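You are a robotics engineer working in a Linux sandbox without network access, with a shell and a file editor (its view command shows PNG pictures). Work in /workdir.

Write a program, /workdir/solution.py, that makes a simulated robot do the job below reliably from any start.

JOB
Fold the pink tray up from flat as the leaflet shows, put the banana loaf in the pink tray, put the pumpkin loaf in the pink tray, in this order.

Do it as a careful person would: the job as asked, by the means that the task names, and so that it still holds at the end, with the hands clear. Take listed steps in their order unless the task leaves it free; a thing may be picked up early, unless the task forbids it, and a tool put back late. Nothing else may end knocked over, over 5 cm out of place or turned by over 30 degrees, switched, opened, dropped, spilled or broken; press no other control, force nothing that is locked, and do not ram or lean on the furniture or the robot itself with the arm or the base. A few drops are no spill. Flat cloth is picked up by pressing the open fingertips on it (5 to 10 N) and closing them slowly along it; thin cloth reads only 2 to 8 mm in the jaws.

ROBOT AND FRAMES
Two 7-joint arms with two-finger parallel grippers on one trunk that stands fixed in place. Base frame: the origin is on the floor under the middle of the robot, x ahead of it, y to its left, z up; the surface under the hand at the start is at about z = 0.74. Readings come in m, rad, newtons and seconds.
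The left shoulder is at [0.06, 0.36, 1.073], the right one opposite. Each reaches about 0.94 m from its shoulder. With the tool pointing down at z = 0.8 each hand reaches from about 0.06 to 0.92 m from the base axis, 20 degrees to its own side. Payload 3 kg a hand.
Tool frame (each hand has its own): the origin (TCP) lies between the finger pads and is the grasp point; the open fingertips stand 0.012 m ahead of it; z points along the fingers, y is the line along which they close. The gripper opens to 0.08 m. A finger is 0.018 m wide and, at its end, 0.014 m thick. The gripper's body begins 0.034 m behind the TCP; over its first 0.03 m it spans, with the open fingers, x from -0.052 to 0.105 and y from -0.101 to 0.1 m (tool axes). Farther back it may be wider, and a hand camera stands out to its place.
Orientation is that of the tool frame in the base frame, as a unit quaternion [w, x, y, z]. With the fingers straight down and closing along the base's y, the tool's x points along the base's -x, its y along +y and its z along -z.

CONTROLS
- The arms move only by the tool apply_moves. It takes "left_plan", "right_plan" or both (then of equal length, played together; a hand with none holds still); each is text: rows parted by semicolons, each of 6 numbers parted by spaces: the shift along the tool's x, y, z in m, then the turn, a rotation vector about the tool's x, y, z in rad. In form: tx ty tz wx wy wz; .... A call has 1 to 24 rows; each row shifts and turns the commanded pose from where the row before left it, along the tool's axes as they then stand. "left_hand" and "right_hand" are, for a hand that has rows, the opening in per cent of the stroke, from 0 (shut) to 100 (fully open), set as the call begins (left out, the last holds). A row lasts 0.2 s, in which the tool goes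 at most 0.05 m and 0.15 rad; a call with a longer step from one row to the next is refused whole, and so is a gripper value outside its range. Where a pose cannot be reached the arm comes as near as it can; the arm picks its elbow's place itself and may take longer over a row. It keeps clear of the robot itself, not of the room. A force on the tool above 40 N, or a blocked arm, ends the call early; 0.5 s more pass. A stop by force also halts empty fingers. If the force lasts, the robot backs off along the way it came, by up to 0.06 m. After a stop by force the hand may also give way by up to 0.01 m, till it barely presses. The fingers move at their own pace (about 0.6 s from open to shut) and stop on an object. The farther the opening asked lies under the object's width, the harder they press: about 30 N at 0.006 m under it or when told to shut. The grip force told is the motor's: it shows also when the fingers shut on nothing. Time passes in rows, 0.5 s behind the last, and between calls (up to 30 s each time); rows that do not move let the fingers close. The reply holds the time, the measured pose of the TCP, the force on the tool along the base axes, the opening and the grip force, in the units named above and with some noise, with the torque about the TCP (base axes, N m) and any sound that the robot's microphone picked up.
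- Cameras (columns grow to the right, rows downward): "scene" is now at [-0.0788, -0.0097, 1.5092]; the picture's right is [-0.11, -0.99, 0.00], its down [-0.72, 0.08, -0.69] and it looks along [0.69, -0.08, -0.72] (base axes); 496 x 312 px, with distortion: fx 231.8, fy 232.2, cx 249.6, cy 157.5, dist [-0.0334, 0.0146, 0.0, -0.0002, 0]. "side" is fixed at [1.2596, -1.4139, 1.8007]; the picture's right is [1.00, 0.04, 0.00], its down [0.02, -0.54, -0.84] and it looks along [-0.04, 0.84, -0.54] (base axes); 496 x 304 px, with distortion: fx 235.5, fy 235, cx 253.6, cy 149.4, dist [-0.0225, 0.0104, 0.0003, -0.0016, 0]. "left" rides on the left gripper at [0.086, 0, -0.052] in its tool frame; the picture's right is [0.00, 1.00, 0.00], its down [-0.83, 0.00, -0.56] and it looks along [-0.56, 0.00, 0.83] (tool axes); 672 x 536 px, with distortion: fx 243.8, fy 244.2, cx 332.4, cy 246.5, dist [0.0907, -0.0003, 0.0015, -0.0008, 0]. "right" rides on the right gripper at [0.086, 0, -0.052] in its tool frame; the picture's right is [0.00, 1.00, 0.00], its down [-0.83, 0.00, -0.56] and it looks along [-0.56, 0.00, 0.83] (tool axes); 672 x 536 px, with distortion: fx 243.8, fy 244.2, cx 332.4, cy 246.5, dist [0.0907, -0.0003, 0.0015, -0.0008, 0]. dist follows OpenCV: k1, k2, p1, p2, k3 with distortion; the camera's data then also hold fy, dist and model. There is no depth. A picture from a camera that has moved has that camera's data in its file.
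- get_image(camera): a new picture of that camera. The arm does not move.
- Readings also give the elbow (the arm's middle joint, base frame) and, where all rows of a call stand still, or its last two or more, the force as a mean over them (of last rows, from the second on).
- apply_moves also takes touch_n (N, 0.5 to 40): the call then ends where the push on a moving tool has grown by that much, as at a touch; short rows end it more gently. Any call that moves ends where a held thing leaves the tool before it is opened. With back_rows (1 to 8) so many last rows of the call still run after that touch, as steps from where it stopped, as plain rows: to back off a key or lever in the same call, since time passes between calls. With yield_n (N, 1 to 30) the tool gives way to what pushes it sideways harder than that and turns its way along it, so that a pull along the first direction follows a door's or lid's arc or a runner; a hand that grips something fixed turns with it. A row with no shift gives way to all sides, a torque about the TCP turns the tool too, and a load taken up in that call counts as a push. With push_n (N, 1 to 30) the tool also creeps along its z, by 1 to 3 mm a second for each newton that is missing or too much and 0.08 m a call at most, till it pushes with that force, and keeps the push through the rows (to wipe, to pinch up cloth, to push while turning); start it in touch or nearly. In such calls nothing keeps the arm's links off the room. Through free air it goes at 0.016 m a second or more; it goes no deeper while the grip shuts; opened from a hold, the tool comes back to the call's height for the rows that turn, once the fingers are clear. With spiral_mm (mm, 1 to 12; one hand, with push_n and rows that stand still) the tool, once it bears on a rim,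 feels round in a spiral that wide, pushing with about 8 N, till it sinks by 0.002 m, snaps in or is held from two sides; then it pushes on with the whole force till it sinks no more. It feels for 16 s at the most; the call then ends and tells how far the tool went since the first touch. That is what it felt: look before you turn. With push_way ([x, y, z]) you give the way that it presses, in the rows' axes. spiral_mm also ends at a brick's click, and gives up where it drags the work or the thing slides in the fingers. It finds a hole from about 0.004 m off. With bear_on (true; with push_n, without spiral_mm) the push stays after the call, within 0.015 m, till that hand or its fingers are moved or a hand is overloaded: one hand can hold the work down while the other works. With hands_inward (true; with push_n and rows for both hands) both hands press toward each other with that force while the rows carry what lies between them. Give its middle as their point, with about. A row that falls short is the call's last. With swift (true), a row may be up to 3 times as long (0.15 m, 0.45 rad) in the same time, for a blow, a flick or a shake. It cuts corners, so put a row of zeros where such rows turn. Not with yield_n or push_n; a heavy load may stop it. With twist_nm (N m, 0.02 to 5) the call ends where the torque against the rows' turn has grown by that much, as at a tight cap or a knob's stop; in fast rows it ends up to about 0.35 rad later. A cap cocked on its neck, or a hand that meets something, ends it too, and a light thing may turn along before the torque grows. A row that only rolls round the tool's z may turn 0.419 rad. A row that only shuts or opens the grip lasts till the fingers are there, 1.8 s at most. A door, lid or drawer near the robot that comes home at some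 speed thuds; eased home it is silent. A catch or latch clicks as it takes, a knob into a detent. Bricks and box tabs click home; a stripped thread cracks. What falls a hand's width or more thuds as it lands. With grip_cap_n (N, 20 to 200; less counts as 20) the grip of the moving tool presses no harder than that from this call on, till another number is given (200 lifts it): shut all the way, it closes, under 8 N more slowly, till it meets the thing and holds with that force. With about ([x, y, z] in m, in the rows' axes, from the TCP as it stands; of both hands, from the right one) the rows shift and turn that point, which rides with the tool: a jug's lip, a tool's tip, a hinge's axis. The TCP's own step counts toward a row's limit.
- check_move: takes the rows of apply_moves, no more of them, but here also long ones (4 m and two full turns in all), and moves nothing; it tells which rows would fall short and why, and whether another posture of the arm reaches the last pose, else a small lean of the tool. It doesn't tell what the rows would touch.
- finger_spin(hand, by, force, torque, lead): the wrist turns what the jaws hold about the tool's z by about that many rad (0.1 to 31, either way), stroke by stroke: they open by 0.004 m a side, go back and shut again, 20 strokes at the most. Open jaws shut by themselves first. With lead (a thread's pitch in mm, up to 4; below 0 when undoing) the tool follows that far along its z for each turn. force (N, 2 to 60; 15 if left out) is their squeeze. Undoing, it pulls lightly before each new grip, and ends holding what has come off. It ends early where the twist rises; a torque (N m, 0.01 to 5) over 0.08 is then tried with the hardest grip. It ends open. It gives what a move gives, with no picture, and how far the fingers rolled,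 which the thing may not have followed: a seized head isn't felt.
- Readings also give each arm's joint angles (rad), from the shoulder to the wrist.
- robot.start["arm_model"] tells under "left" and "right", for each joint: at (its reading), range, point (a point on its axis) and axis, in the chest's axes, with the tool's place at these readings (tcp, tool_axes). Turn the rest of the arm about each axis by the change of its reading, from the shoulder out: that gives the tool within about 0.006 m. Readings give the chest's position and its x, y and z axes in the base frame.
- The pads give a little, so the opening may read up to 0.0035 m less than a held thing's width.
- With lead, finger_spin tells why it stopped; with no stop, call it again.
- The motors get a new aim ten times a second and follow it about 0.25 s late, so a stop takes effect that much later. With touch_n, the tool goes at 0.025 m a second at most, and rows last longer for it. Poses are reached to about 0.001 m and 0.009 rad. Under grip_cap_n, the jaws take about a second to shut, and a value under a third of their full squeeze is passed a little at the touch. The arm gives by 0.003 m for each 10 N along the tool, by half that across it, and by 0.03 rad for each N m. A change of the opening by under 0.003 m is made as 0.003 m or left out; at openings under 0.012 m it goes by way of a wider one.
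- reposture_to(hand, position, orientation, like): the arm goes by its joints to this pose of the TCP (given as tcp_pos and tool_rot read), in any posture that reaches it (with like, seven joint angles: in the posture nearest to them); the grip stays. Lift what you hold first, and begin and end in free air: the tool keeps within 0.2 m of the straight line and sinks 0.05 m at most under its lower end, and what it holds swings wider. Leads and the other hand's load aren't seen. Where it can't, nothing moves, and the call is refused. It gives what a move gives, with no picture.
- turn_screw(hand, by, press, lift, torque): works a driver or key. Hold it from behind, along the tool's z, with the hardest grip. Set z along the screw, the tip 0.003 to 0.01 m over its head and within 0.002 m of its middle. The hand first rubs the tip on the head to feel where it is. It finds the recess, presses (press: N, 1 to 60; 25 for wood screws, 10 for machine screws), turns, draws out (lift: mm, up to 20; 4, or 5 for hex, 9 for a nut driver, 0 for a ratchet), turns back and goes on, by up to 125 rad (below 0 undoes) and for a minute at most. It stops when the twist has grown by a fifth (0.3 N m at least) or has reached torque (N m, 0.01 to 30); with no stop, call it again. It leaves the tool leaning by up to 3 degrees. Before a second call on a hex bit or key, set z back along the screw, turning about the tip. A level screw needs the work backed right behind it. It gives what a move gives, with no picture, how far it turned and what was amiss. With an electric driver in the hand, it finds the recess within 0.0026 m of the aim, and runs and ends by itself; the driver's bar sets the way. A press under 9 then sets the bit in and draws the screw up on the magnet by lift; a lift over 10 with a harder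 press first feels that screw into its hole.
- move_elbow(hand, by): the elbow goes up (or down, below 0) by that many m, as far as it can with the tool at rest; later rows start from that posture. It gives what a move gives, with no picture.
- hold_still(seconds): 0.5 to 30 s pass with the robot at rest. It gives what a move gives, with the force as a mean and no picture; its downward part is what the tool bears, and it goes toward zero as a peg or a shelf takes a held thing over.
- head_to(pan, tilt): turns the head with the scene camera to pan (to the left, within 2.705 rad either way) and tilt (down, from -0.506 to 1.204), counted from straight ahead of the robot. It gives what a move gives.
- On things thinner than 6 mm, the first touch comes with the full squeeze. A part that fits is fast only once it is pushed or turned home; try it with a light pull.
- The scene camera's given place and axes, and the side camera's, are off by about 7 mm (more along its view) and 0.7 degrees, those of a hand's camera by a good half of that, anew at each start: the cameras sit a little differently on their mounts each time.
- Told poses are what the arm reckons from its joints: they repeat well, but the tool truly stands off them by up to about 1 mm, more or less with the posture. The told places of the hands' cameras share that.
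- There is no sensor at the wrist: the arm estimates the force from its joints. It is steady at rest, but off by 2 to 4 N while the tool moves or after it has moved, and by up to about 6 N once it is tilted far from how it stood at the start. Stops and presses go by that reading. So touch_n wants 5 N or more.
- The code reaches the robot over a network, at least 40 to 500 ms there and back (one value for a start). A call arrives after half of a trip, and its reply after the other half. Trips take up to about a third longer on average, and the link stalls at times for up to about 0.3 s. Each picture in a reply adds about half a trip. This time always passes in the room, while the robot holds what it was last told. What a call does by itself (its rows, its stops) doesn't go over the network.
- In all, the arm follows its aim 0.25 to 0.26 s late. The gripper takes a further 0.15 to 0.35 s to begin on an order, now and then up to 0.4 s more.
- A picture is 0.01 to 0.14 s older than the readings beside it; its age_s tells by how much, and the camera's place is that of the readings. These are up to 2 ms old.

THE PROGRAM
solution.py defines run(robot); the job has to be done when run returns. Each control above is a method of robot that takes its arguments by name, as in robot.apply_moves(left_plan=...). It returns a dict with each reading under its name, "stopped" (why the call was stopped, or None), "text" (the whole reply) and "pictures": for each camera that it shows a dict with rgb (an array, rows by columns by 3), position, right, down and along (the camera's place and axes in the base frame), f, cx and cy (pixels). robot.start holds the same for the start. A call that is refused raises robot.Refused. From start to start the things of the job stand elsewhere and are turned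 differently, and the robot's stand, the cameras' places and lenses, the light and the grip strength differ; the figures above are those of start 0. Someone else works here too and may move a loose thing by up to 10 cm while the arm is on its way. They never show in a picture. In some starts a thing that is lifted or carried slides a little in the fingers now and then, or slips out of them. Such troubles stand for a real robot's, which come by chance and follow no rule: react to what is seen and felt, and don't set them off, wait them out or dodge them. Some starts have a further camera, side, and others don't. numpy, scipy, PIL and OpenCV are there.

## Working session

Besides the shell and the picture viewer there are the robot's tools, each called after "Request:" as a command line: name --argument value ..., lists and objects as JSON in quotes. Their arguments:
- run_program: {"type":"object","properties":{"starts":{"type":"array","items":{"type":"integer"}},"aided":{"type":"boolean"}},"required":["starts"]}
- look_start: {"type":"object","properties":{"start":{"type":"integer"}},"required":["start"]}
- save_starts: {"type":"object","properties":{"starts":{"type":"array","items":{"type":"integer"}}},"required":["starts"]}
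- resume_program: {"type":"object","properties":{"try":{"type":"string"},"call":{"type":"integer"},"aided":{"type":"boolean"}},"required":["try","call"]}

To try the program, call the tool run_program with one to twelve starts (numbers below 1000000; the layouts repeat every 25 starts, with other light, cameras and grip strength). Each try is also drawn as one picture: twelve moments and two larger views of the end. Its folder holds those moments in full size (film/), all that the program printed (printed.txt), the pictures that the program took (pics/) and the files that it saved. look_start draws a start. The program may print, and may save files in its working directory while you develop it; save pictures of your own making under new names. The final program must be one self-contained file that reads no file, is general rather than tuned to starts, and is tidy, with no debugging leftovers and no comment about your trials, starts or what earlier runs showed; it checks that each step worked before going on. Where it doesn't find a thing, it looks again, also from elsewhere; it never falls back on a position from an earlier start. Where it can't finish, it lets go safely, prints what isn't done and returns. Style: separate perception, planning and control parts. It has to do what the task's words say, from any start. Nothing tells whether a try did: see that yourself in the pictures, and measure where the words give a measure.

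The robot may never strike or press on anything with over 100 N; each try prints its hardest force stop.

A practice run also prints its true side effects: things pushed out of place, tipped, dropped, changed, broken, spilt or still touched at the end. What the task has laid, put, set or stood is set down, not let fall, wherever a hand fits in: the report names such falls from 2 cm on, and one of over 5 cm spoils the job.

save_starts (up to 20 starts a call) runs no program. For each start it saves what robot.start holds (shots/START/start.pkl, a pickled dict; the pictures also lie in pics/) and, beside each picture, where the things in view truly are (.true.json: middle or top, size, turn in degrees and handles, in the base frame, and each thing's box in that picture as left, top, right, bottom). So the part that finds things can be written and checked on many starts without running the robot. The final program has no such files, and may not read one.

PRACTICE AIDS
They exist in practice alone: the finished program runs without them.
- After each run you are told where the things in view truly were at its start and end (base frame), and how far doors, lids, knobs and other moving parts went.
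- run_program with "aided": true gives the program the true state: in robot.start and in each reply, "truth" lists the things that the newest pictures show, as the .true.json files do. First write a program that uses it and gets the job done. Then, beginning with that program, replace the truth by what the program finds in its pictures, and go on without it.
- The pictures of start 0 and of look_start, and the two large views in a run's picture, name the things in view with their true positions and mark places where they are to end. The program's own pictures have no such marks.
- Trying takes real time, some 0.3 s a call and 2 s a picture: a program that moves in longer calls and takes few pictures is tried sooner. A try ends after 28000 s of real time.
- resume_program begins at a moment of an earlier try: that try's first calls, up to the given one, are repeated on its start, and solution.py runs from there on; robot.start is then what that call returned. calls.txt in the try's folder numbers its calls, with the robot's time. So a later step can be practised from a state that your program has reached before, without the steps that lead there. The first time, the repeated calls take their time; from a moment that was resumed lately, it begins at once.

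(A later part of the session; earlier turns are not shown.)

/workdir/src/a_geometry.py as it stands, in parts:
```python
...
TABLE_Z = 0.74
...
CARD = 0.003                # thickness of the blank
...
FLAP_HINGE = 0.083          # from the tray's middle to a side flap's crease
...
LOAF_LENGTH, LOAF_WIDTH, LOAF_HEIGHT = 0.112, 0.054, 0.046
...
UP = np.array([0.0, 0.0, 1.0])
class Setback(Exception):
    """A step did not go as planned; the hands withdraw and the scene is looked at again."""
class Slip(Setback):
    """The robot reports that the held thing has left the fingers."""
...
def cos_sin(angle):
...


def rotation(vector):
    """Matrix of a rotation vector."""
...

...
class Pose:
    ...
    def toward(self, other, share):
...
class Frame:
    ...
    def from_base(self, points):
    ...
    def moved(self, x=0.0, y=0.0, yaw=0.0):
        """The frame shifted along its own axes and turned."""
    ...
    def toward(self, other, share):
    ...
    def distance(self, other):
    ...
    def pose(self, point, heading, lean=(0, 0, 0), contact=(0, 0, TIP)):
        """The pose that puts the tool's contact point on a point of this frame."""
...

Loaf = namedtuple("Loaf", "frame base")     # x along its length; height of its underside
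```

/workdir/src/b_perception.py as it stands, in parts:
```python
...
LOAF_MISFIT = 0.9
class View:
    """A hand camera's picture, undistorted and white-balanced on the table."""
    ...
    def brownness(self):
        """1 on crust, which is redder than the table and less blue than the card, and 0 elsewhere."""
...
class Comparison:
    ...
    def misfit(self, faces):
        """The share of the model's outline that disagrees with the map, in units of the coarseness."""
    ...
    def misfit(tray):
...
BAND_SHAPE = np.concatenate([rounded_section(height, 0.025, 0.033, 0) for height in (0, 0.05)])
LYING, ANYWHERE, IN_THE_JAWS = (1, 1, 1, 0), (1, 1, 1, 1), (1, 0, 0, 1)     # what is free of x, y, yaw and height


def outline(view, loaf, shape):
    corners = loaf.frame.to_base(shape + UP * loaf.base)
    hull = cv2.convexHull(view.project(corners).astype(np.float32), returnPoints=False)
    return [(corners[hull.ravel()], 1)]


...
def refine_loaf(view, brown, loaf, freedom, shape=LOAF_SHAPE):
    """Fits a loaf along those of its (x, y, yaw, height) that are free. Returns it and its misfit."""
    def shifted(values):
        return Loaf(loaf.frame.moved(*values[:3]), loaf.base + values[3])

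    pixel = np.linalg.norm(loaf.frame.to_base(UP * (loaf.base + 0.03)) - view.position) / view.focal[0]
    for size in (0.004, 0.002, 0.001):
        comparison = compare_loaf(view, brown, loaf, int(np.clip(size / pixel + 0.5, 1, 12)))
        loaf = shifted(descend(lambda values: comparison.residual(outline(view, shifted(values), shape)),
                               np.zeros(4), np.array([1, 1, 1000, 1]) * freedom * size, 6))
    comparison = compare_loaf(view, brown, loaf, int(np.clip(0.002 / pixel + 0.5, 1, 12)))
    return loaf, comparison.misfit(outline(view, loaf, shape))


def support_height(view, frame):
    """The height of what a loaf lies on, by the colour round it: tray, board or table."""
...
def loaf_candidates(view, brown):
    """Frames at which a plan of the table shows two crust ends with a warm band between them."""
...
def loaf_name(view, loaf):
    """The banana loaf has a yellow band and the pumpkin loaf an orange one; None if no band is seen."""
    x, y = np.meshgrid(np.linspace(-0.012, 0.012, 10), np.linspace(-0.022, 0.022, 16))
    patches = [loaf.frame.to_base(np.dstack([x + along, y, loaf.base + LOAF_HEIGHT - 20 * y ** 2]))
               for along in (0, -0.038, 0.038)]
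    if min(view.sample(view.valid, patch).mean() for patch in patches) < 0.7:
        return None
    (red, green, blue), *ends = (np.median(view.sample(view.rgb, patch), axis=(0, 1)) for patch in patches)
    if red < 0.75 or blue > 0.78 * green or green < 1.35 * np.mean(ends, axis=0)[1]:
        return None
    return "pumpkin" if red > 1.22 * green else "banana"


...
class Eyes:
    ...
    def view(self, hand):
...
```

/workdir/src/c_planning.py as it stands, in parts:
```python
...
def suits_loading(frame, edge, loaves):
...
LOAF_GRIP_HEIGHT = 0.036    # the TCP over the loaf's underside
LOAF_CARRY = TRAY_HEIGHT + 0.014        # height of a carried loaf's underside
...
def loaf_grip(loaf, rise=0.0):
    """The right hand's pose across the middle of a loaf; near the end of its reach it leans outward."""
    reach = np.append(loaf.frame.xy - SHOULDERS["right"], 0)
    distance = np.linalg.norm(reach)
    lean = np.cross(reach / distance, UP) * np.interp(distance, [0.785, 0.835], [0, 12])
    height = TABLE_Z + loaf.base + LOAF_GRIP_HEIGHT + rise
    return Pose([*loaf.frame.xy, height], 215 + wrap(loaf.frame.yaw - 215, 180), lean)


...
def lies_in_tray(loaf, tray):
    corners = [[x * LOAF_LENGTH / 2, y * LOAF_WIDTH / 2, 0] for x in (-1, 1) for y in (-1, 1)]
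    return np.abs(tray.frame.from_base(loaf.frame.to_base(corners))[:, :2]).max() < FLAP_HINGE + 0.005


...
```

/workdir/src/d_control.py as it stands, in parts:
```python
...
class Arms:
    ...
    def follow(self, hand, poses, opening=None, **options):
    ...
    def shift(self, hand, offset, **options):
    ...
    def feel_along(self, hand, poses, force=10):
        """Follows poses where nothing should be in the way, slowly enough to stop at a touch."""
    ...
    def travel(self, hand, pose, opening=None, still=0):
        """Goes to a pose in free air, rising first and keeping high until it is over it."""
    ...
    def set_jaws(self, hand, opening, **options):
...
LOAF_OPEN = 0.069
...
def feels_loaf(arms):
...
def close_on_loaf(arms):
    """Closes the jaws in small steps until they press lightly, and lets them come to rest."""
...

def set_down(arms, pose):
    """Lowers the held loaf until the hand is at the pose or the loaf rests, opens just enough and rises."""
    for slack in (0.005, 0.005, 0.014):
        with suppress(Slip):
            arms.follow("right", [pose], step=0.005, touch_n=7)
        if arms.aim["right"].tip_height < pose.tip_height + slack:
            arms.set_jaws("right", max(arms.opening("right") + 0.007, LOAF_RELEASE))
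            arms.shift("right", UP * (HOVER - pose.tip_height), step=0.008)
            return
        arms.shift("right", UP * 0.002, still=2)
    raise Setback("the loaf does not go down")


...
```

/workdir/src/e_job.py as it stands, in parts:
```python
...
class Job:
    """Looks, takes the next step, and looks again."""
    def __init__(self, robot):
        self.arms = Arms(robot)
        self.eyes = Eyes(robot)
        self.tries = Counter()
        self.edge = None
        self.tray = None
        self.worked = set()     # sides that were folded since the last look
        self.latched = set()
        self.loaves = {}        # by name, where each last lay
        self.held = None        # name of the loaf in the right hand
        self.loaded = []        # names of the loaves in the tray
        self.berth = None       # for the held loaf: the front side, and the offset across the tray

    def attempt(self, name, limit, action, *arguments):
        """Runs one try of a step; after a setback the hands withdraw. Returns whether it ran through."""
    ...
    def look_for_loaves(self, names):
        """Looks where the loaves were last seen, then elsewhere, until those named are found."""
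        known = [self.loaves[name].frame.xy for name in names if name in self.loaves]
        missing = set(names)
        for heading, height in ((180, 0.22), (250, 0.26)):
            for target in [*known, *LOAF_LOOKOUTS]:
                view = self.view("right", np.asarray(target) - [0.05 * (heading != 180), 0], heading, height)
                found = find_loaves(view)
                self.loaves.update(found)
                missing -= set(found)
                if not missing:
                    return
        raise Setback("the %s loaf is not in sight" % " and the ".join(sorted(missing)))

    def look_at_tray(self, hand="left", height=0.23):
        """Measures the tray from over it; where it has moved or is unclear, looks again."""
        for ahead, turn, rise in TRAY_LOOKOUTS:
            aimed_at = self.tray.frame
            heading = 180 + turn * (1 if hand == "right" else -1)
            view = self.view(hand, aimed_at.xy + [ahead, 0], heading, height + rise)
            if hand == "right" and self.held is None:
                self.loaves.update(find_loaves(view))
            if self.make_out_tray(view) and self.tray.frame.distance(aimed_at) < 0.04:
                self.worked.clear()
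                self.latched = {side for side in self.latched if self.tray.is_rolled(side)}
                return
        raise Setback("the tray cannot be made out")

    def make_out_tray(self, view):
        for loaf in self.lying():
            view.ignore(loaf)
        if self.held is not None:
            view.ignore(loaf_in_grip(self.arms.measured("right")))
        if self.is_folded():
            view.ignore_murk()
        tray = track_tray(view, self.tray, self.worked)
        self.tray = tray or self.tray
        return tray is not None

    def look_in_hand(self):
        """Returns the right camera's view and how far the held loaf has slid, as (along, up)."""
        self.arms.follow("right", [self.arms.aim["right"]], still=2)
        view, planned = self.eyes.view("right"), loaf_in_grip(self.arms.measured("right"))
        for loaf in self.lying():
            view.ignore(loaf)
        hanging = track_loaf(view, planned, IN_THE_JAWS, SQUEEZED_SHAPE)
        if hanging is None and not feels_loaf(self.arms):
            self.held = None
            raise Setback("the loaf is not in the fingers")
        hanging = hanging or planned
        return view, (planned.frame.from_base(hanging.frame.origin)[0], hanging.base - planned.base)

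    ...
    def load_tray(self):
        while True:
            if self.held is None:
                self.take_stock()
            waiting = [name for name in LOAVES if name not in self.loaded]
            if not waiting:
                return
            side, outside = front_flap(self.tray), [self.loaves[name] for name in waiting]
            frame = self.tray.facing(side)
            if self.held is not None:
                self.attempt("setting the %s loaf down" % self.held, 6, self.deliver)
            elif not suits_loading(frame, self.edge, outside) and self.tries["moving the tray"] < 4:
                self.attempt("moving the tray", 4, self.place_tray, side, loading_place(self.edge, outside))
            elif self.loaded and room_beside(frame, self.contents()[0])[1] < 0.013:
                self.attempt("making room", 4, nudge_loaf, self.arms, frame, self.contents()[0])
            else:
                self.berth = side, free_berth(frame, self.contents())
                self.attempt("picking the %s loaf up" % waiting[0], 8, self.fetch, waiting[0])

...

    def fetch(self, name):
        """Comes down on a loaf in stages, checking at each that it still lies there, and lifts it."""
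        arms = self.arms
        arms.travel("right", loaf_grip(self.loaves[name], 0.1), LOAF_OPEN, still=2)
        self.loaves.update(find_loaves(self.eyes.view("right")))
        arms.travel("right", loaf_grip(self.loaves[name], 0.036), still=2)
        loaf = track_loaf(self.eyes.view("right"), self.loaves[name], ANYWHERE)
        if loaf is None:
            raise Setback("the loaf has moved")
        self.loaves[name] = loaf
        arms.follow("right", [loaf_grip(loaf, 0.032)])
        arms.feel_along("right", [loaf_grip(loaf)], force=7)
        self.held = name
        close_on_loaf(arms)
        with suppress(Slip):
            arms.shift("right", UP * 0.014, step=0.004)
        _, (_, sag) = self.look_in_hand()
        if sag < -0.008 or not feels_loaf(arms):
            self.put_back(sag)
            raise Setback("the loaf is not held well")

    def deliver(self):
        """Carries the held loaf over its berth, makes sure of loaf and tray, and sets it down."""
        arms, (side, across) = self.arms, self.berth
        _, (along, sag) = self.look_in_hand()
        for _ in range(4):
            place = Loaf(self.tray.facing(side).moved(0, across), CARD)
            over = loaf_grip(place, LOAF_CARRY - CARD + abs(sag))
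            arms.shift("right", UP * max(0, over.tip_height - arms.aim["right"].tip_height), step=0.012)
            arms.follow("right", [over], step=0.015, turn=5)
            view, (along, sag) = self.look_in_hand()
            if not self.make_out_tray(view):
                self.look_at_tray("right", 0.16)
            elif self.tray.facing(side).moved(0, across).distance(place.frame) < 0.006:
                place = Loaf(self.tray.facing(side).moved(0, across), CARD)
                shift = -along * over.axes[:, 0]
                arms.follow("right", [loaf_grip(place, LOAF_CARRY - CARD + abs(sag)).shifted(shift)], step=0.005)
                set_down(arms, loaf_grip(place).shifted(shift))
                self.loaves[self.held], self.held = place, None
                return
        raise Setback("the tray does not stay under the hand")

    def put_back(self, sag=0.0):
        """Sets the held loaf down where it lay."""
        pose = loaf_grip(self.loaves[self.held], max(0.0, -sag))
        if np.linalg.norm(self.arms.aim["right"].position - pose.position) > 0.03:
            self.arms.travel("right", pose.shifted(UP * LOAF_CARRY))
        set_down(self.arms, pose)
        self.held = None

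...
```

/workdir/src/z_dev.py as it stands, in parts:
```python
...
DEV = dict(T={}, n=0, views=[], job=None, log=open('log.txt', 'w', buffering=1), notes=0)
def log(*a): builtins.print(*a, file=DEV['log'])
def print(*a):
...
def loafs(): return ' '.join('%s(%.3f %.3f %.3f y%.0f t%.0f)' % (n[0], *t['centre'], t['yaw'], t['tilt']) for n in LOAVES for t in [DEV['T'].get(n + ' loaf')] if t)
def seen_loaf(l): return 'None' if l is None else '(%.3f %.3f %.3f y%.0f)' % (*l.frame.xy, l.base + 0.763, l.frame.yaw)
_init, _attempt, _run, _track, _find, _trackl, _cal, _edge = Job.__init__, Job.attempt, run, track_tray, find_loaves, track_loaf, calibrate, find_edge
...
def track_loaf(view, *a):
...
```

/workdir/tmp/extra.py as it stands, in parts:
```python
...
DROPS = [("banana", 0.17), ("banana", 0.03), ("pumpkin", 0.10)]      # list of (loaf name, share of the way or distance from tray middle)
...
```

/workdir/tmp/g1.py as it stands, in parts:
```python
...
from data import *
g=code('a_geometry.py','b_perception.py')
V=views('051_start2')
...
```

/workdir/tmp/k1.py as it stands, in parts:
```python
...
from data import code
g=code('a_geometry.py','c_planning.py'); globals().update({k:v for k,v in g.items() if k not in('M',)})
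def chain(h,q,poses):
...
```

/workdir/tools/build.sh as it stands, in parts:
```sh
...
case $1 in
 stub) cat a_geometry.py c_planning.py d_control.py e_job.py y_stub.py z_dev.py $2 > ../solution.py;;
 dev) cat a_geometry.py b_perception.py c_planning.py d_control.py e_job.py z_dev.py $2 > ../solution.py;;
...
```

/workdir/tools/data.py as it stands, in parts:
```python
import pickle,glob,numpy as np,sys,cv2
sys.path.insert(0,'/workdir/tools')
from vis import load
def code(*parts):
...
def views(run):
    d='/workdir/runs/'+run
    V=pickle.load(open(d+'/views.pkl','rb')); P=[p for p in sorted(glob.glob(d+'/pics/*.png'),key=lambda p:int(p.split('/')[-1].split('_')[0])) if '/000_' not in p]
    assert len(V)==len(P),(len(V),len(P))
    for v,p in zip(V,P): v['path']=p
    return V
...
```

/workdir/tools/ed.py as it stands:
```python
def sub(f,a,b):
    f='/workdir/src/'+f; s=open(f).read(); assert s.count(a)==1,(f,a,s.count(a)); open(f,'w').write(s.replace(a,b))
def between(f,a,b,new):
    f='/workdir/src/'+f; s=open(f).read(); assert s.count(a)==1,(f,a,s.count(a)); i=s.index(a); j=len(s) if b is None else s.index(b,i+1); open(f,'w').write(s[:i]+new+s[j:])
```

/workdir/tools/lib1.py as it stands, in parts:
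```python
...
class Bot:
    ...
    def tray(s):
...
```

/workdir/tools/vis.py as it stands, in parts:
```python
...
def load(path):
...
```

View /workdir/tmp/m.png

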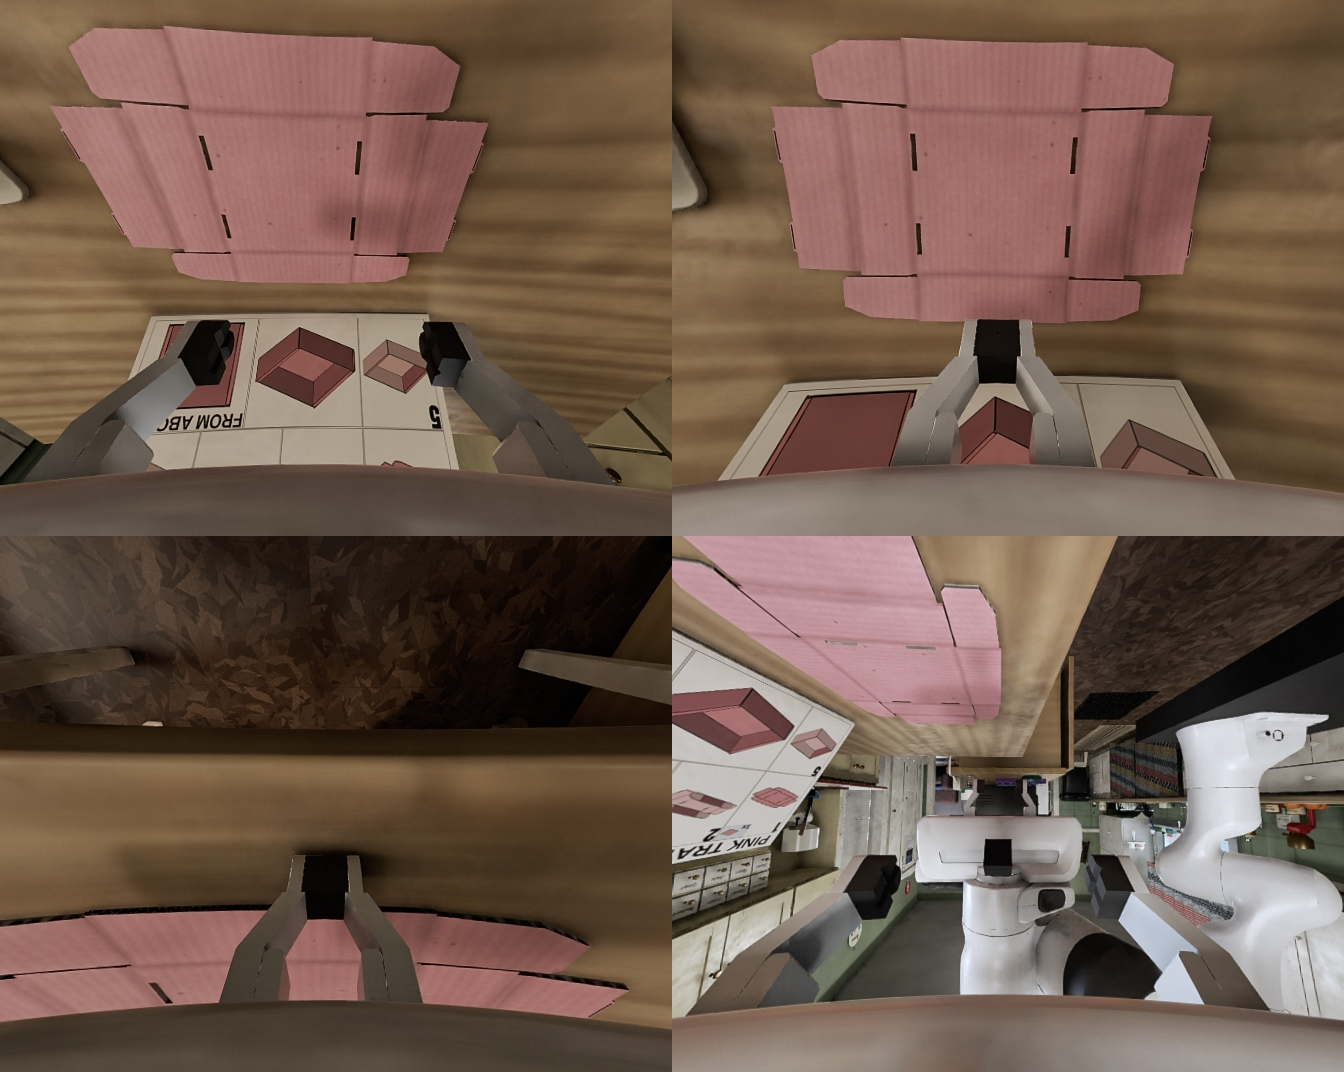

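```bash
cd /workdir && sed -i 's/    assert len(V)==len(P),(len(V),len(P))/    P=P[1:] if len(P)==len(V)+1 else P; assert len(V)==len(P),(len(V),len(P))/' tools/data.py && python3 tmp/g1.py
```

```text
54 [503, 506, 509, 512, 525, 544, 549, 552, 555, 559, 562, 565, 568, 571, 574, 577, 580, 583, 586, 589]
544 [ 0.535 -0.004  0.906] [(array([ 0.613, -0.121]), 50.0), (array([ 0.565, -0.121]), 150.0), (array([ 0.622, -0.16 ]), 140.0), (array([ 0.565, -0.163]), 40.0)]
549 [ 0.525 -0.279  1.018] [(array([ 0.703, -0.211]), 160.0), (array([ 0.679, -0.166]), 90.0), (array([ 0.628, -0.142]), 0.0), (array([ 0.577, -0.169]), 80.0), (array([ 0.553, -0.136]), 160.0)]
552 [ 0.577 -0.202  1.019] [(array([ 0.709, -0.211]), 150.0), (array([ 0.682, -0.181]), 130.0), (array([ 0.631, -0.136]), 170.0), (array([ 0.673, -0.142]), 100.0), (array([ 0.775, -0.25 ]), 150.0)]
562 [ 0.531 -0.045  1.019] [(array([ 0.709, -0.205]), 140.0), (array([ 0.631, -0.157]), 160.0), (array([ 0.622, -0.118]), 30.0), (array([ 0.553, -0.148]), 10.0), (array([ 0.679, -0.178]), 130.0)]
565 [ 0.471 -0.415  1.018] [(array([ 0.685, -0.13 ]), 80.0), (array([ 0.688, -0.226]), 150.0), (array([ 0.67 , -0.187]), 80.0), (array([ 0.628, -0.166]), 0.0), (array([ 0.592, -0.148]), 80.0)]
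568 [ 0.531 -0.365  1.059] [(array([ 0.703, -0.214]), 150.0), (array([ 0.676, -0.151]), 90.0), (array([ 0.628, -0.136]), 10.0), (array([ 0.667, -0.19 ]), 90.0), (array([ 0.625, -0.178]), 160.0)]
{'name': 'banana loaf', 'centre': [0.63, -0.154, 0.787], 'size': [0.112, 0.054, 0.046], 'yaw': -14.0, 'tilt': 35, 'foot_top_z': [0.737, 0.838]}
```

View /workdir/tmp/m.png

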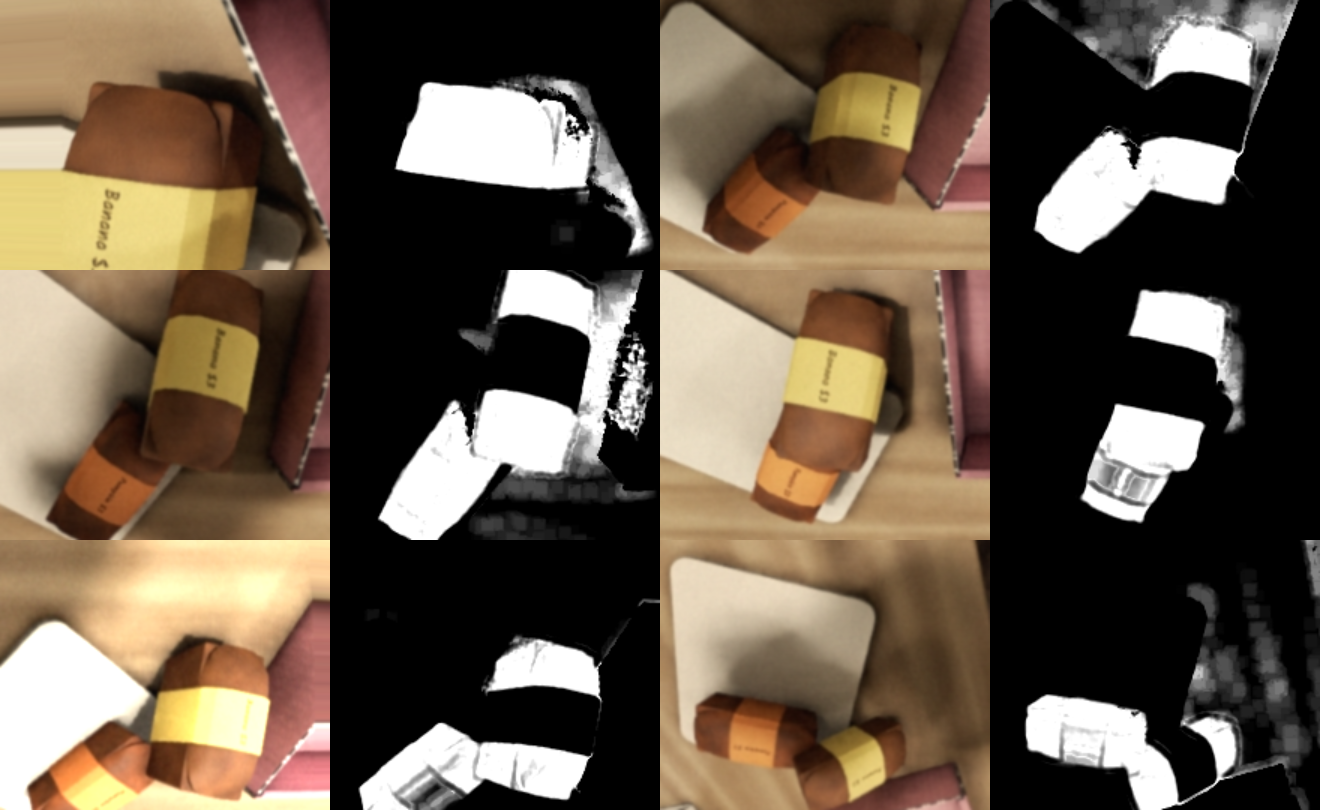

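```bash
cd /workdir && cp -r src tmp/src_050 && cat > tmp/e1.py <<'E'
import sys; sys.path.insert(0,'/workdir/tools')
from ed import *
between('a_geometry.py','Loaf = namedtuple(',None,'''class Loaf:
    """A loaf along its frame's x, with its lowest edge at the height base and its +x end raised by pitch."""

    def __init__(self, frame, base, pitch=0.0):
        self.frame, self.base, self.pitch = frame, base, pitch

    def to_base(self, points):
        """Where points lie that are given from the middle of its underside."""
        cos, sin = cos_sin(self.pitch)
        turned = (np.asarray(points, float) - UP * LOAF_HEIGHT / 2) @ rotation([0, self.pitch, 0])
        return self.frame.to_base(turned + UP * (self.base + LOAF_HEIGHT / 2 * cos + 0.049 * abs(sin)))
''')
sub('b_perception.py','''LYING, ANYWHERE, IN_THE_JAWS = (1, 1, 1, 0), (1, 1, 1, 1), (1, 0, 0, 1)     # what is free of x, y, yaw and height
''','''# What a fit may change of a loaf's x, y, yaw, height and pitch.
LYING, LEVEL, PROPPED, IN_THE_JAWS = (1, 1, 1, 0, 0), (1, 1, 1, 1, 0), (1, 1, 1, 0, 1), (1, 0, 0, 1, 0)
''')
sub('b_perception.py','corners = loaf.frame.to_base(shape + UP * loaf.base)','corners = loaf.to_base(shape)')
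sub('b_perception.py','"""Fits a loaf along those of its (x, y, yaw, height) that are free. Returns it and its misfit."""','"""Fits a loaf as far as it has the freedom. Returns it and its misfit."""')
sub('b_perception.py','return Loaf(loaf.frame.moved(*values[:3]), loaf.base + values[3])','return Loaf(loaf.frame.moved(*values[:3]), loaf.base + values[3], loaf.pitch + values[4])')
sub('b_perception.py','pixel = np.linalg.norm(loaf.frame.to_base(UP * (loaf.base + 0.03)) - view.position)','pixel = np.linalg.norm(loaf.to_base(UP * 0.03) - view.position)')
sub('b_perception.py','np.zeros(4), np.array([1, 1, 1000, 1]) * freedom * size, 6))','np.zeros(5), np.array([1, 1, 1000, 1, 1000]) * freedom * size, 6))')
sub('b_perception.py','''    patches = [loaf.frame.to_base(np.dstack([x + along, y, loaf.base + LOAF_HEIGHT - 20 * y ** 2]))
               for along in (0, -0.038, 0.038)]''','''    patches = [loaf.to_base(np.dstack([x + along, y, LOAF_HEIGHT - 20 * y ** 2])) for along in (0, -0.038, 0.038)]''')
E
python3 tmp/e1.py && cat > tmp/g2.py <<'E'
import sys,time; sys.path.insert(0,'/workdir/tools')
from data import *
g=code('a_geometry.py','b_perception.py'); globals().update({k:v for k,v in g.items() if not k.startswith('__')})
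V=views('051_start2')
def s(l): return '(%.3f %.3f y%4.0f b%.3f p%3.0f)'%(*l.frame.xy,l.frame.yaw,l.base,l.pitch)
for v in V[6:18]:
    w=View(load(v['path']),v['mount']); brown=w.brownness(); t=time.time()
    fits=[]
    for f in loaf_candidates(w,brown):
        b=support_height(w,f)
        fits+=[refine_loaf(w,brown,Loaf(f,b),LYING)]+[refine_loaf(w,brown,Loaf(f,b,p),PROPPED) for p in (-30,30)]+[refine_loaf(w,brown,Loaf(f,0.05),LYING)]
    fits.sort(key=lambda f:f[1])
    out={}
    for l,m in fits:
        n=loaf_name(w,l)
        if n and len(out.setdefault(n,[]))<2: out[n].append(s(l)+'%.2f'%m)
    print(v['n'],'%.1fs'%(time.time()-t),*out.get('banana',[]),'| P',*out.get('pumpkin',[]))
E
python3 tmp/g2.py
```

```text
549 0.6s (0.628 -0.153 y -11 b0.000 p 32)0.48 (0.627 -0.152 y -10 b0.000 p 31)0.50 | P (0.699 -0.207 y 151 b0.008 p 15)0.88 (0.705 -0.201 y 140 b0.008 p  0)0.90
552 0.6s (0.628 -0.152 y 165 b0.000 p-39)0.49 | P (0.707 -0.206 y 147 b0.008 p  0)0.73 (0.712 -0.210 y 146 b0.008 p -1)0.80
555 0.6s (0.619 -0.159 y 174 b0.050 p  0)0.63 (0.629 -0.151 y 168 b0.000 p-29)0.76 | P (0.704 -0.192 y 130 b0.008 p  0)0.97
559 0.7s | P (0.701 -0.202 y 145 b0.008 p  0)0.96 (0.701 -0.199 y 139 b0.008 p -6)1.19
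562 0.6s (0.629 -0.152 y 166 b0.000 p-38)0.39 (0.629 -0.152 y 166 b0.000 p-38)0.39 | P (0.709 -0.201 y 140 b0.008 p  6)0.36 (0.709 -0.200 y 140 b0.008 p  6)0.38
565 0.6s (0.623 -0.163 y -19 b0.008 p 36)0.42 (0.635 -0.156 y  -8 b0.008 p  0)1.36 | P
568 0.6s (0.628 -0.154 y -17 b0.000 p 33)0.56 (0.628 -0.155 y -17 b0.000 p 33)0.57 | P (0.705 -0.205 y 147 b0.008 p  0)0.43 (0.701 -0.210 y 154 b0.008 p 11)0.62
571 0.6s | P (0.706 -0.205 y 145 b0.008 p  0)0.43 (0.704 -0.204 y 142 b0.008 p -4)0.55
574 0.6s (0.630 -0.152 y  -6 b0.000 p 27)0.55 | P (0.705 -0.206 y 146 b0.008 p -1)0.39 (0.702 -0.210 y 153 b0.008 p 13)0.45
577 0.6s (0.632 -0.155 y -10 b0.008 p 35)0.63 (0.630 -0.148 y  -5 b0.000 p 31)0.69 | P (0.706 -0.206 y 146 b0.008 p  0)0.38 (0.704 -0.208 y 148 b0.008 p 20)0.65
580 0.7s (0.630 -0.161 y 155 b0.008 p-29)1.09 (0.632 -0.162 y 154 b0.008 p-28)1.17 | P (0.692 -0.189 y 126 b0.008 p-20)0.98 (0.693 -0.192 y 137 b0.008 p-17)1.20
583 0.2s | P
```

```bash
cd /workdir && cat > tmp/e2.py <<'E'
import sys; sys.path.insert(0,'/workdir/tools')
from ed import *
between('b_perception.py','def find_loaves(view):','def find_edge','''def loaf_fits(view, brown, frame):
    """Ways in which a loaf may lie near a frame, with their misfits: level, or with one end propped up."""
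    base = support_height(view, frame)
    yield refine_loaf(view, brown, Loaf(frame, base), LYING)
    for pitch in (-30, 30):
        loaf, misfit = refine_loaf(view, brown, Loaf(frame, base, pitch), PROPPED)
        if 18 < abs(loaf.pitch) < 50:
            yield loaf, 1.3 * misfit


def find_loaves(view):
    """The loaves that lie in the view, by name."""
    brown, found = view.brownness(), {}
    fits = [fit for frame in loaf_candidates(view, brown) for fit in loaf_fits(view, brown, frame)]
    for loaf, misfit in sorted(fits, key=lambda fit: fit[1]):
        name = loaf_name(view, loaf) if misfit < LOAF_MISFIT else None
        if name is not None and all(loaf.frame.distance(other.frame) > 0.04 for other in found.values()):
            found.setdefault(name, loaf)
    return found


''')
E
python3 tmp/e2.py; nproc; cat > tmp/g3.py <<'E'
import sys,time,os; sys.path.insert(0,'/workdir/tools')
os.environ['OMP_NUM_THREADS']='1'
from data import *
from multiprocessing import Pool
cv2.setNumThreads(1)
g=code('a_geometry.py','b_perception.py'); globals().update({k:v for k,v in g.items() if not k.startswith('__')})
def s(l): return '(%.3f %.3f y%4.0f b%.3f p%3.0f)'%(*l.frame.xy,l.frame.yaw,l.base,l.pitch)
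def one(v):
    w=View(load(v['path']),v['mount']); out=[]
    for n,l in find_loaves(w).items():
        t=v['T'].get(n+' loaf')
        if t: out.append((v['path'][14:],n,s(l),np.linalg.norm(l.frame.xy-t['centre'][:2]),abs(l.pitch),t['tilt'],t['centre']))
    return out
V=[v for r in sys.argv[1:] for v in views(r) if v['hand']=='right' and v['held'] is None]
R=[x for o in Pool(4).map(one,V) for x in o]
print(len(V),'views',len(R),'finds; err pct',np.round(np.percentile([r[3] for r in R],[50,90,100])*1e3,1))
for r in R:
    if abs(r[4]-r[5])>10 or r[3]>0.012: print(r[0],r[1],r[2],'err %.0f'%(r[3]*1e3),r[5],r[6])
E
python3 tmp/g3.py 046_start2 046_start6 046_start12 046_start33 046_start30 046_start26 039_start3 040_start10 040_start8 040_start1; python3 tmp/g3.py 051_start2
```

```text
2
52 views 56 finds; err pct [ 2.8  7.5 11.6]Traceback (most recent call last):
  File "/workdir/tmp/g3.py", line 14, in <module>
    V=[v for r in sys.argv[1:] for v in views(r) if v['hand']=='right' and v['held'] is None]
                                                                           ~^^^^^^^^
KeyError: 'held'
```

```bash
cd /workdir && sed -i "s/v\['held'\] is None/v.get('held') is None/; s/Pool(4)/Pool(2)/" tmp/g3.py && python3 tmp/g3.py 046_start2 046_start6 046_start12 046_start33 046_start30 046_start26 039_start3 040_start10 040_start8 040_start1
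```

```text
multiprocessing.pool.RemoteTraceback: 
"""
Traceback (most recent call last):
  File "/workdir/tmp/g3.py", line 9, in one
    w=View(load(v['path']),v['mount']); out=[]
                           ~^^^^^^^^^
KeyError: 'mount'
"""

The above exception was the direct cause of the following exception:

Traceback (most recent call last):
  File "/workdir/tmp/g3.py", line 15, in <module>
    R=[x for o in Pool(2).map(one,V) for x in o]
                  ~~~~~~~~~~~^^^^^^^
KeyError: 'mount'
```

```bash
cd /workdir && ls runs | tail -32 | tr '\n' ' '; python3 tmp/g3.py 046_start2 046_start6 046_start12 046_start33 046_start30 046_start26 $(ls runs | grep -E '^04[345]_' | while read r; do [ -f runs/$r/views.pkl ] && echo $r; done) 2>&1 | tail -40
```

```text
040_start5 040_start8 041_start0 041_start11 041_start12 041_start2 041_start30 041_start33 041_start4 041_start6 041_start7 041_start9 042_start33 043_start33 044_start33 045_start2 046_start12 046_start2 046_start26 046_start30 046_start33 046_start6 047_start2 047_start6 048_start2 048_start6 049_start28 049_start34 049_start61 050_start53 050_start60 051_start2 Traceback (most recent call last):
  File "/workdir/tmp/g3.py", line 14, in <module>
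    V=[v for r in sys.argv[1:] for v in views(r) if v['hand']=='right' and v.get('held') is None]
                                        ~~~~~^^^
  File "/workdir/tools/data.py", line 10, in views
    P=P[1:] if len(P)==len(V)+1 else P; assert len(V)==len(P),(len(V),len(P))
                                               ^^^^^^^^^^^^^^
AssertionError: (2, 4)
```

```bash
cd /workdir && python3 tmp/g3.py 046_start2 046_start6 046_start12 046_start33 046_start30 046_start26 $(ls runs | grep -E '^041_') 2>&1 | tail -40
```

```text
284 views 284 finds; err pct [ 1.6  5.2 92.2]
046_start2/pics/594_right.png banana (0.616 0.017 y   1 b0.003 p-18) err 1 0 [0.616, 0.017, 0.766]
046_start26/pics/034_right.png pumpkin (0.801 -0.207 y   5 b0.008 p-18) err 3 0 [0.803, -0.205, 0.771]
041_start11/pics/507_right.png banana (0.671 -0.370 y  39 b0.008 p-29) err 13 0 [0.682, -0.377, 0.771]
041_start11/pics/521_right.png banana (0.671 -0.371 y  39 b0.008 p-29) err 13 0 [0.682, -0.377, 0.771]
041_start11/pics/529_right.png banana (0.671 -0.371 y  37 b0.008 p-28) err 13 0 [0.682, -0.377, 0.771]
041_start30/pics/582_right.png banana (0.610 0.252 y   4 b0.003 p-18) err 1 0 [0.61, 0.253, 0.766]
041_start30/pics/598_right.png banana (0.609 0.252 y   4 b0.003 p-19) err 1 0 [0.61, 0.253, 0.766]
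041_start30/pics/615_right.png banana (0.609 0.252 y   4 b0.003 p-19) err 1 0 [0.61, 0.253, 0.766]
041_start30/pics/631_right.png banana (0.609 0.252 y   4 b0.003 p-18) err 1 0 [0.61, 0.253, 0.766]
041_start30/pics/647_right.png banana (0.609 0.252 y   3 b0.003 p-18) err 1 0 [0.61, 0.253, 0.766]
041_start4/pics/029_right.png pumpkin (0.672 -0.238 y  89 b0.008 p  0) err 92 0 [0.58, -0.236, 0.771]
041_start4/pics/592_right.png banana (0.613 0.202 y   2 b0.003 p-19) err 3 0 [0.612, 0.205, 0.766]
041_start4/pics/616_right.png pumpkin (0.556 -0.249 y 158 b0.008 p  0) err 27 0 [0.58, -0.236, 0.771]
041_start4/pics/657_right.png pumpkin (0.613 0.168 y  -0 b0.003 p-20) err 1 0 [0.614, 0.167, 0.766]
041_start9/pics/631_right.png pumpkin (0.613 0.170 y  -0 b0.003 p-19) err 2 0 [0.614, 0.168, 0.766]
```

```bash
cd /workdir && cat > tmp/e3.py <<'E'
import sys; sys.path.insert(0,'/workdir/tools')
from ed import *
sub('b_perception.py','LYING, LEVEL, PROPPED, IN_THE_JAWS = (1, 1, 1, 0, 0), (1, 1, 1, 1, 0), (1, 1, 1, 0, 1), (1, 0, 0, 1, 0)',
 'LYING, PROPPED, ANYWHERE, IN_THE_JAWS = (1, 1, 1, 0, 0), (1, 1, 1, 0, 1), (1, 1, 1, 1, 0), (1, 0, 0, 1, 0)')
between('b_perception.py','def loaf_fits(view, brown, frame):','def find_edge','''def loaf_fits(view, brown, frame, pitches):
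    """Ways in which a loaf may lie near a frame, with their misfits: level, or propped up near those pitches."""
    base = support_height(view, frame)
    yield refine_loaf(view, brown, Loaf(frame, base), LYING)
    for pitch in pitches:
        loaf, misfit = refine_loaf(view, brown, Loaf(frame, base, pitch), PROPPED)
        if 21 < abs(loaf.pitch) < 55:
            yield loaf, 1.3 * misfit


def find_loaves(view, dropped=()):
    """The loaves in the view, by name. Only those that were dropped may have an end propped up."""
    brown, found = view.brownness(), {}
    pitches = (-32, 32) if dropped else ()
    fits = [fit for frame in loaf_candidates(view, brown) for fit in loaf_fits(view, brown, frame, pitches)]
    for loaf, misfit in sorted(fits, key=lambda fit: fit[1]):
        name = loaf_name(view, loaf) if misfit < LOAF_MISFIT else None
        if name is None or (loaf.pitch and name not in dropped):
            continue
        if all(loaf.frame.distance(other.frame) > 0.04 for other in found.values()):
            found.setdefault(name, loaf)
    return found


''')
sub('c_planning.py','''    height = TABLE_Z + loaf.base + LOAF_GRIP_HEIGHT + rise
''','''    height = loaf.to_base(UP * LOAF_GRIP_HEIGHT)[2] + rise + 0.01 * abs(cos_sin(loaf.pitch)[1])
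''')
sub('c_planning.py','''    return np.abs(tray.frame.from_base(loaf.frame.to_base(corners))[:, :2]).max() < FLAP_HINGE + 0.005
''','''    extent = np.abs(tray.frame.from_base(loaf.to_base(corners))[:, :2]).max()
    return extent < FLAP_HINGE + 0.005 and not loaf.pitch
''')
sub('e_job.py','''        self.loaded = []        # names of the loaves in the tray
''','''        self.dropped = {}       # by name, where each lay before it fell from the fingers
        self.loaded = []        # names of the loaves in the tray
''')
sub('e_job.py','''                found = find_loaves(view)
                self.loaves.update(found)
                missing -= set(found)
''','''                missing -= self.make_out_loaves(view)
''')
sub('e_job.py','''                self.loaves.update(find_loaves(view))
''','''                self.make_out_loaves(view)
''')
sub('e_job.py','''    def make_out_tray(self, view):
''','''    def make_out_loaves(self, view):
        found = find_loaves(view, self.dropped)
        self.loaves.update(found)
        return set(found)

    def make_out_tray(self, view):
''')
sub('e_job.py','''        if hanging is None and not feels_loaf(self.arms):
            self.held = None
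''','''        if hanging is None and not feels_loaf(self.arms):
            self.dropped.setdefault(self.held, self.loaves[self.held])
            self.held = None
''')
sub('e_job.py','''            elif not suits_loading(''','''            elif outside[0].pitch:
                self.attempt("laying the %s loaf flat" % waiting[0], 5, self.lay_flat, waiting[0])
            elif not suits_loading(''')
between('e_job.py','    def fetch(self, name):','    def deliver(self):','''    def take(self, name):
        """Comes down on a loaf in stages, checking at each that it still lies there, and lifts it a little."""
        arms = self.arms
        arms.travel("right", loaf_grip(self.loaves[name], 0.1), LOAF_OPEN, still=2)
        self.make_out_loaves(self.eyes.view("right"))
        arms.travel("right", loaf_grip(self.loaves[name], 0.036), still=2)
        loaf = track_loaf(self.eyes.view("right"), self.loaves[name], ANYWHERE)
        if loaf is None:
            raise Setback("the loaf has moved")
        self.loaves[name] = loaf
        arms.follow("right", [loaf_grip(loaf, 0.032)])
        arms.feel_along("right", [loaf_grip(loaf)], force=7)
        self.held = name
        close_on_loaf(arms)
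        with suppress(Slip):
            arms.shift("right", UP * 0.014, step=0.004)

    def fetch(self, name):
        self.take(name)
        _, (_, sag) = self.look_in_hand()
        if sag < -0.008 or not feels_loaf(self.arms):
            self.put_back(sag)
            raise Setback("the loaf is not held well")

    def lay_flat(self, name):
        """Takes a propped loaf back to where it lay; it swings level in the light grip as it is set down."""
        self.take(name)
        self.loaves[name] = self.dropped[name]
        self.put_back()

''')
sub('e_job.py','''        if np.linalg.norm(self.arms.aim["right"].position - pose.position) > 0.03:
            self.arms.travel("right", pose.shifted(UP * LOAF_CARRY))
''','''        if np.linalg.norm(self.arms.aim["right"].position - pose.position) > 0.03:
            carry_loaf(self.arms, pose.shifted(UP * (LOAF_CARRY + 0.025)))
''')
sub('e_job.py','''            over = loaf_grip(place, LOAF_CARRY - CARD + abs(sag))
            arms.shift("right", UP * max(0, over.tip_height - arms.aim["right"].tip_height), step=0.012)
            arms.follow("right", [over], step=0.015, turn=5)
''','''            over = loaf_grip(place, LOAF_CARRY - CARD + abs(sag))
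            carry_loaf(arms, over)
''')
sub('d_control.py','''def set_down(arms, pose):
''','''def carry_loaf(arms, pose):
    """Rises to the pose's height first and then goes across, gently."""
    arms.shift("right", UP * max(0, pose.tip_height - arms.aim["right"].tip_height), step=0.012)
    arms.follow("right", [pose], step=0.015, turn=5)


def set_down(arms, pose):
''')
sub('z_dev.py','''def find_loaves(view):
    r = _find(view);''','''def find_loaves(view, *a):
    r = _find(view, *a);''')
sub('z_dev.py',"'(%.3f %.3f %.3f y%.0f)' % (*l.frame.xy, l.base + 0.763, l.frame.yaw)","'(%.3f %.3f %.3f y%.0f p%.0f)' % (*l.frame.xy, l.to_base(UP * 0.023)[2], l.frame.yaw, l.pitch)")
E
python3 tmp/e3.py && cat > tmp/p8.py <<'E'

_carry = carry_loaf
def carry_loaf(a, over):
    job = DEV['job']
    if DROPS and DROPS[0][0] == job.held and np.linalg.norm(over.position[:2] - job.tray.frame.xy) < 0.04 and feels_loaf(a):
        _, dist = DROPS.pop(0)
        a.shift('right', UP * max(0, over.tip_height - a.aim['right'].tip_height), step=0.012)
        now = a.aim['right']; L = np.linalg.norm(now.position - over.position)
        a.follow('right', [now.toward(over, 1 - dist / L)], step=0.015, turn=5)
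        a.set_jaws('right', 0.07); a.set_jaws('right', 0.049); log('DROPPED', loafs())
        raise Slip('test drop')
    _carry(a, over)
def fold_done(job): job.latched = {1, 3}
Job.fold_tray = fold_done
E
(echo 'DROPS = [("banana", 0.17), ("banana", 0.11), ("pumpkin", 0.15), ("pumpkin", 0.06)]'; cat tmp/p8.py) > tmp/p8a.py && python3 tools/resume.py 046_start2 498 tmp/p8a.py
```

```text
1684 ../solution.py
```

Request:
resume_program --try "046_start2" --call 498 --aided true

```text
start 2: the program ran to its end; ended at 1037 s after 392 calls; force stops 1, the hardest at 40 N; side effects: none; picture: runs/052_start2/film.png
truly, at the start (base frame, m): pink tray middle [0.734, 0.159, 0.741], turned 81.0 degrees; banana loaf middle [0.656, -0.284, 0.771], turned -34.0 degrees; pink tray inside top [0.73, 0.159, 0.743], turned 81.0 degrees; pumpkin loaf middle [0.707, -0.208, 0.771], turned -34.0 degrees; loaf board middle [0.682, -0.246, 0.744], turned -34.0 degrees; pink tray left inner wall middle [0.708, -0.009, 0.741], turned to 0.0 degrees (shut 90.0, open 0.0); pink tray back wall middle [0.63, 0.175, 0.741], turned to -0.0 degrees (shut 90.0, open 0.0); pink tray right back ear middle [0.649, 0.289, 0.741], turned to 0.0 degrees (shut 90.0, open 0.0); pink tray left wall top middle [0.712, 0.02, 0.741], turned to 0.0 degrees (shut 90.0, open 0.0); pink tray left back ear middle [0.613, 0.061, 0.741], turned to 0.0 degrees (shut 90.0, open 0.0); pink tray left outer wall middle [0.717, 0.05, 0.741], turned to 0.0 degrees (shut 90.0, open 0.0); pink tray right outer wall middle [0.751, 0.267, 0.741], turned to 0.0 degrees (shut 90.0, open 0.0); pink tray left front ear middle [0.819, 0.028, 0.741], turned to 0.0 degrees (shut 90.0, open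 0.0); pink tray right wall top middle [0.756, 0.297, 0.741], turned to 0.0 degrees (shut 90.0, open 0.0); pink tray right inner wall middle [0.76, 0.326, 0.741], turned to 0.0 degrees (shut 90.0, open 0.0); pink tray front wall middle [0.838, 0.142, 0.741], turned to 0.0 degrees (shut 90.0, open 0.0)
truly, at the end (base frame, m): pink tray middle [0.621, 0.035, 0.741], turned 180.0 degrees; banana loaf middle [0.577, -0.116, 0.763], turned -7.0 degrees; pink tray inside top [0.621, 0.031, 0.743], turned 180.0 degrees; pumpkin loaf middle [0.728, -0.222, 0.771], turned -33.0 degrees; pink tray back wall middle [0.62, -0.044, 0.768], turned to 89.6 degrees (shut 90.0, open 0.0); pink tray right back ear middle [0.54, -0.008, 0.767], turned to 89.6 degrees (shut 90.0, open 0.0); pink tray right wall top middle [0.54, 0.036, 0.795], turned to 89.9 degrees (shut 90.0, open 0.0); pink tray right inner wall middle [0.544, 0.036, 0.768], turned to 89.4 degrees (shut 90.0, open 0.0); pink tray right outer wall middle [0.537, 0.036, 0.768], turned to 89.5 degrees (shut 90.0, open 0.0); loaf board middle [0.682, -0.247, 0.744], turned -34.0 degrees; pink tray left wall top middle [0.701, 0.035, 0.795], turned to 89.3 degrees (shut 90.0, open 0.0); pink tray left inner wall middle [0.697, 0.035, 0.768], turned to 90.0 degrees (shut 90.0, open 0.0); pink tray left outer wall middle [0.704, 0.035, 0.768], turned to 89.5 degrees (shut 90.0, open 0.0); pink tray front wall middle [0.621, 0.115, 0.768], turned to 89.4 degrees (shut 90.0, open 0.0); bake sale leaflet middle [0.973, 0.071, 0.873], turned -96.0 degrees
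truly, parts that move: pink tray left inner wall turns from 90 (shut) to 0 (open) degrees: 0 at the start, 0 to 90 on the way, 90 at the end; pink tray back wall turns from 90 (shut) to 0 (open) degrees: -0 at the start, -0 to 89.6 on the way, 89.6 at the end; pink tray right back ear turns from 90 (shut) to 0 (open) degrees: 0 at the start, 0 to 89.6 on the way, 89.6 at the end; pink tray left wall top turns from 90 (shut) to 0 (open) degrees: 0 at the start, 0 to 89.3 on the way, 89.3 at the end; pink tray left back ear turns from 90 (shut) to 0 (open) degrees: 0 at the start, 0 to 89.6 on the way, 89.6 at the end; pink tray left outer wall turns from 90 (shut) to 0 (open) degrees: 0 at the start, 0 to 89.5 on the way, 89.5 at the end; pink tray right outer wall turns from 90 (shut) to 0 (open) degrees: 0 at the start, 0 to 89.5 on the way, 89.5 at the end; pink tray left front ear turns from 90 (shut) to 0 (open) degrees: 0 at the start, 0 to 89.6 on the way, 89.6 at the end
#536 setting the banana loaf down: test drop
#539 setting the banana loaf down: the loaf is not in the fingers
#552 laying the banana loaf flat: stopped in row 8 (right hand): the force on the tool passed its limit at 40 N (the readings are from 
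#583 laying the banana loaf flat: something is in the hand's way
#645 picking the banana loaf up: the loaf is not held well
#680 picking the banana loaf up: the loaf is not held well
#721 setting the banana loaf down: test drop
#724 setting the banana loaf down: the loaf is not in the fingers
#872 Stopping: setting the banana loaf down did not succeed in 6 tries.
#890 Not done: putting the banana loaf in the tray, putting the pumpkin loaf in the tray.
#890 END real 351
```

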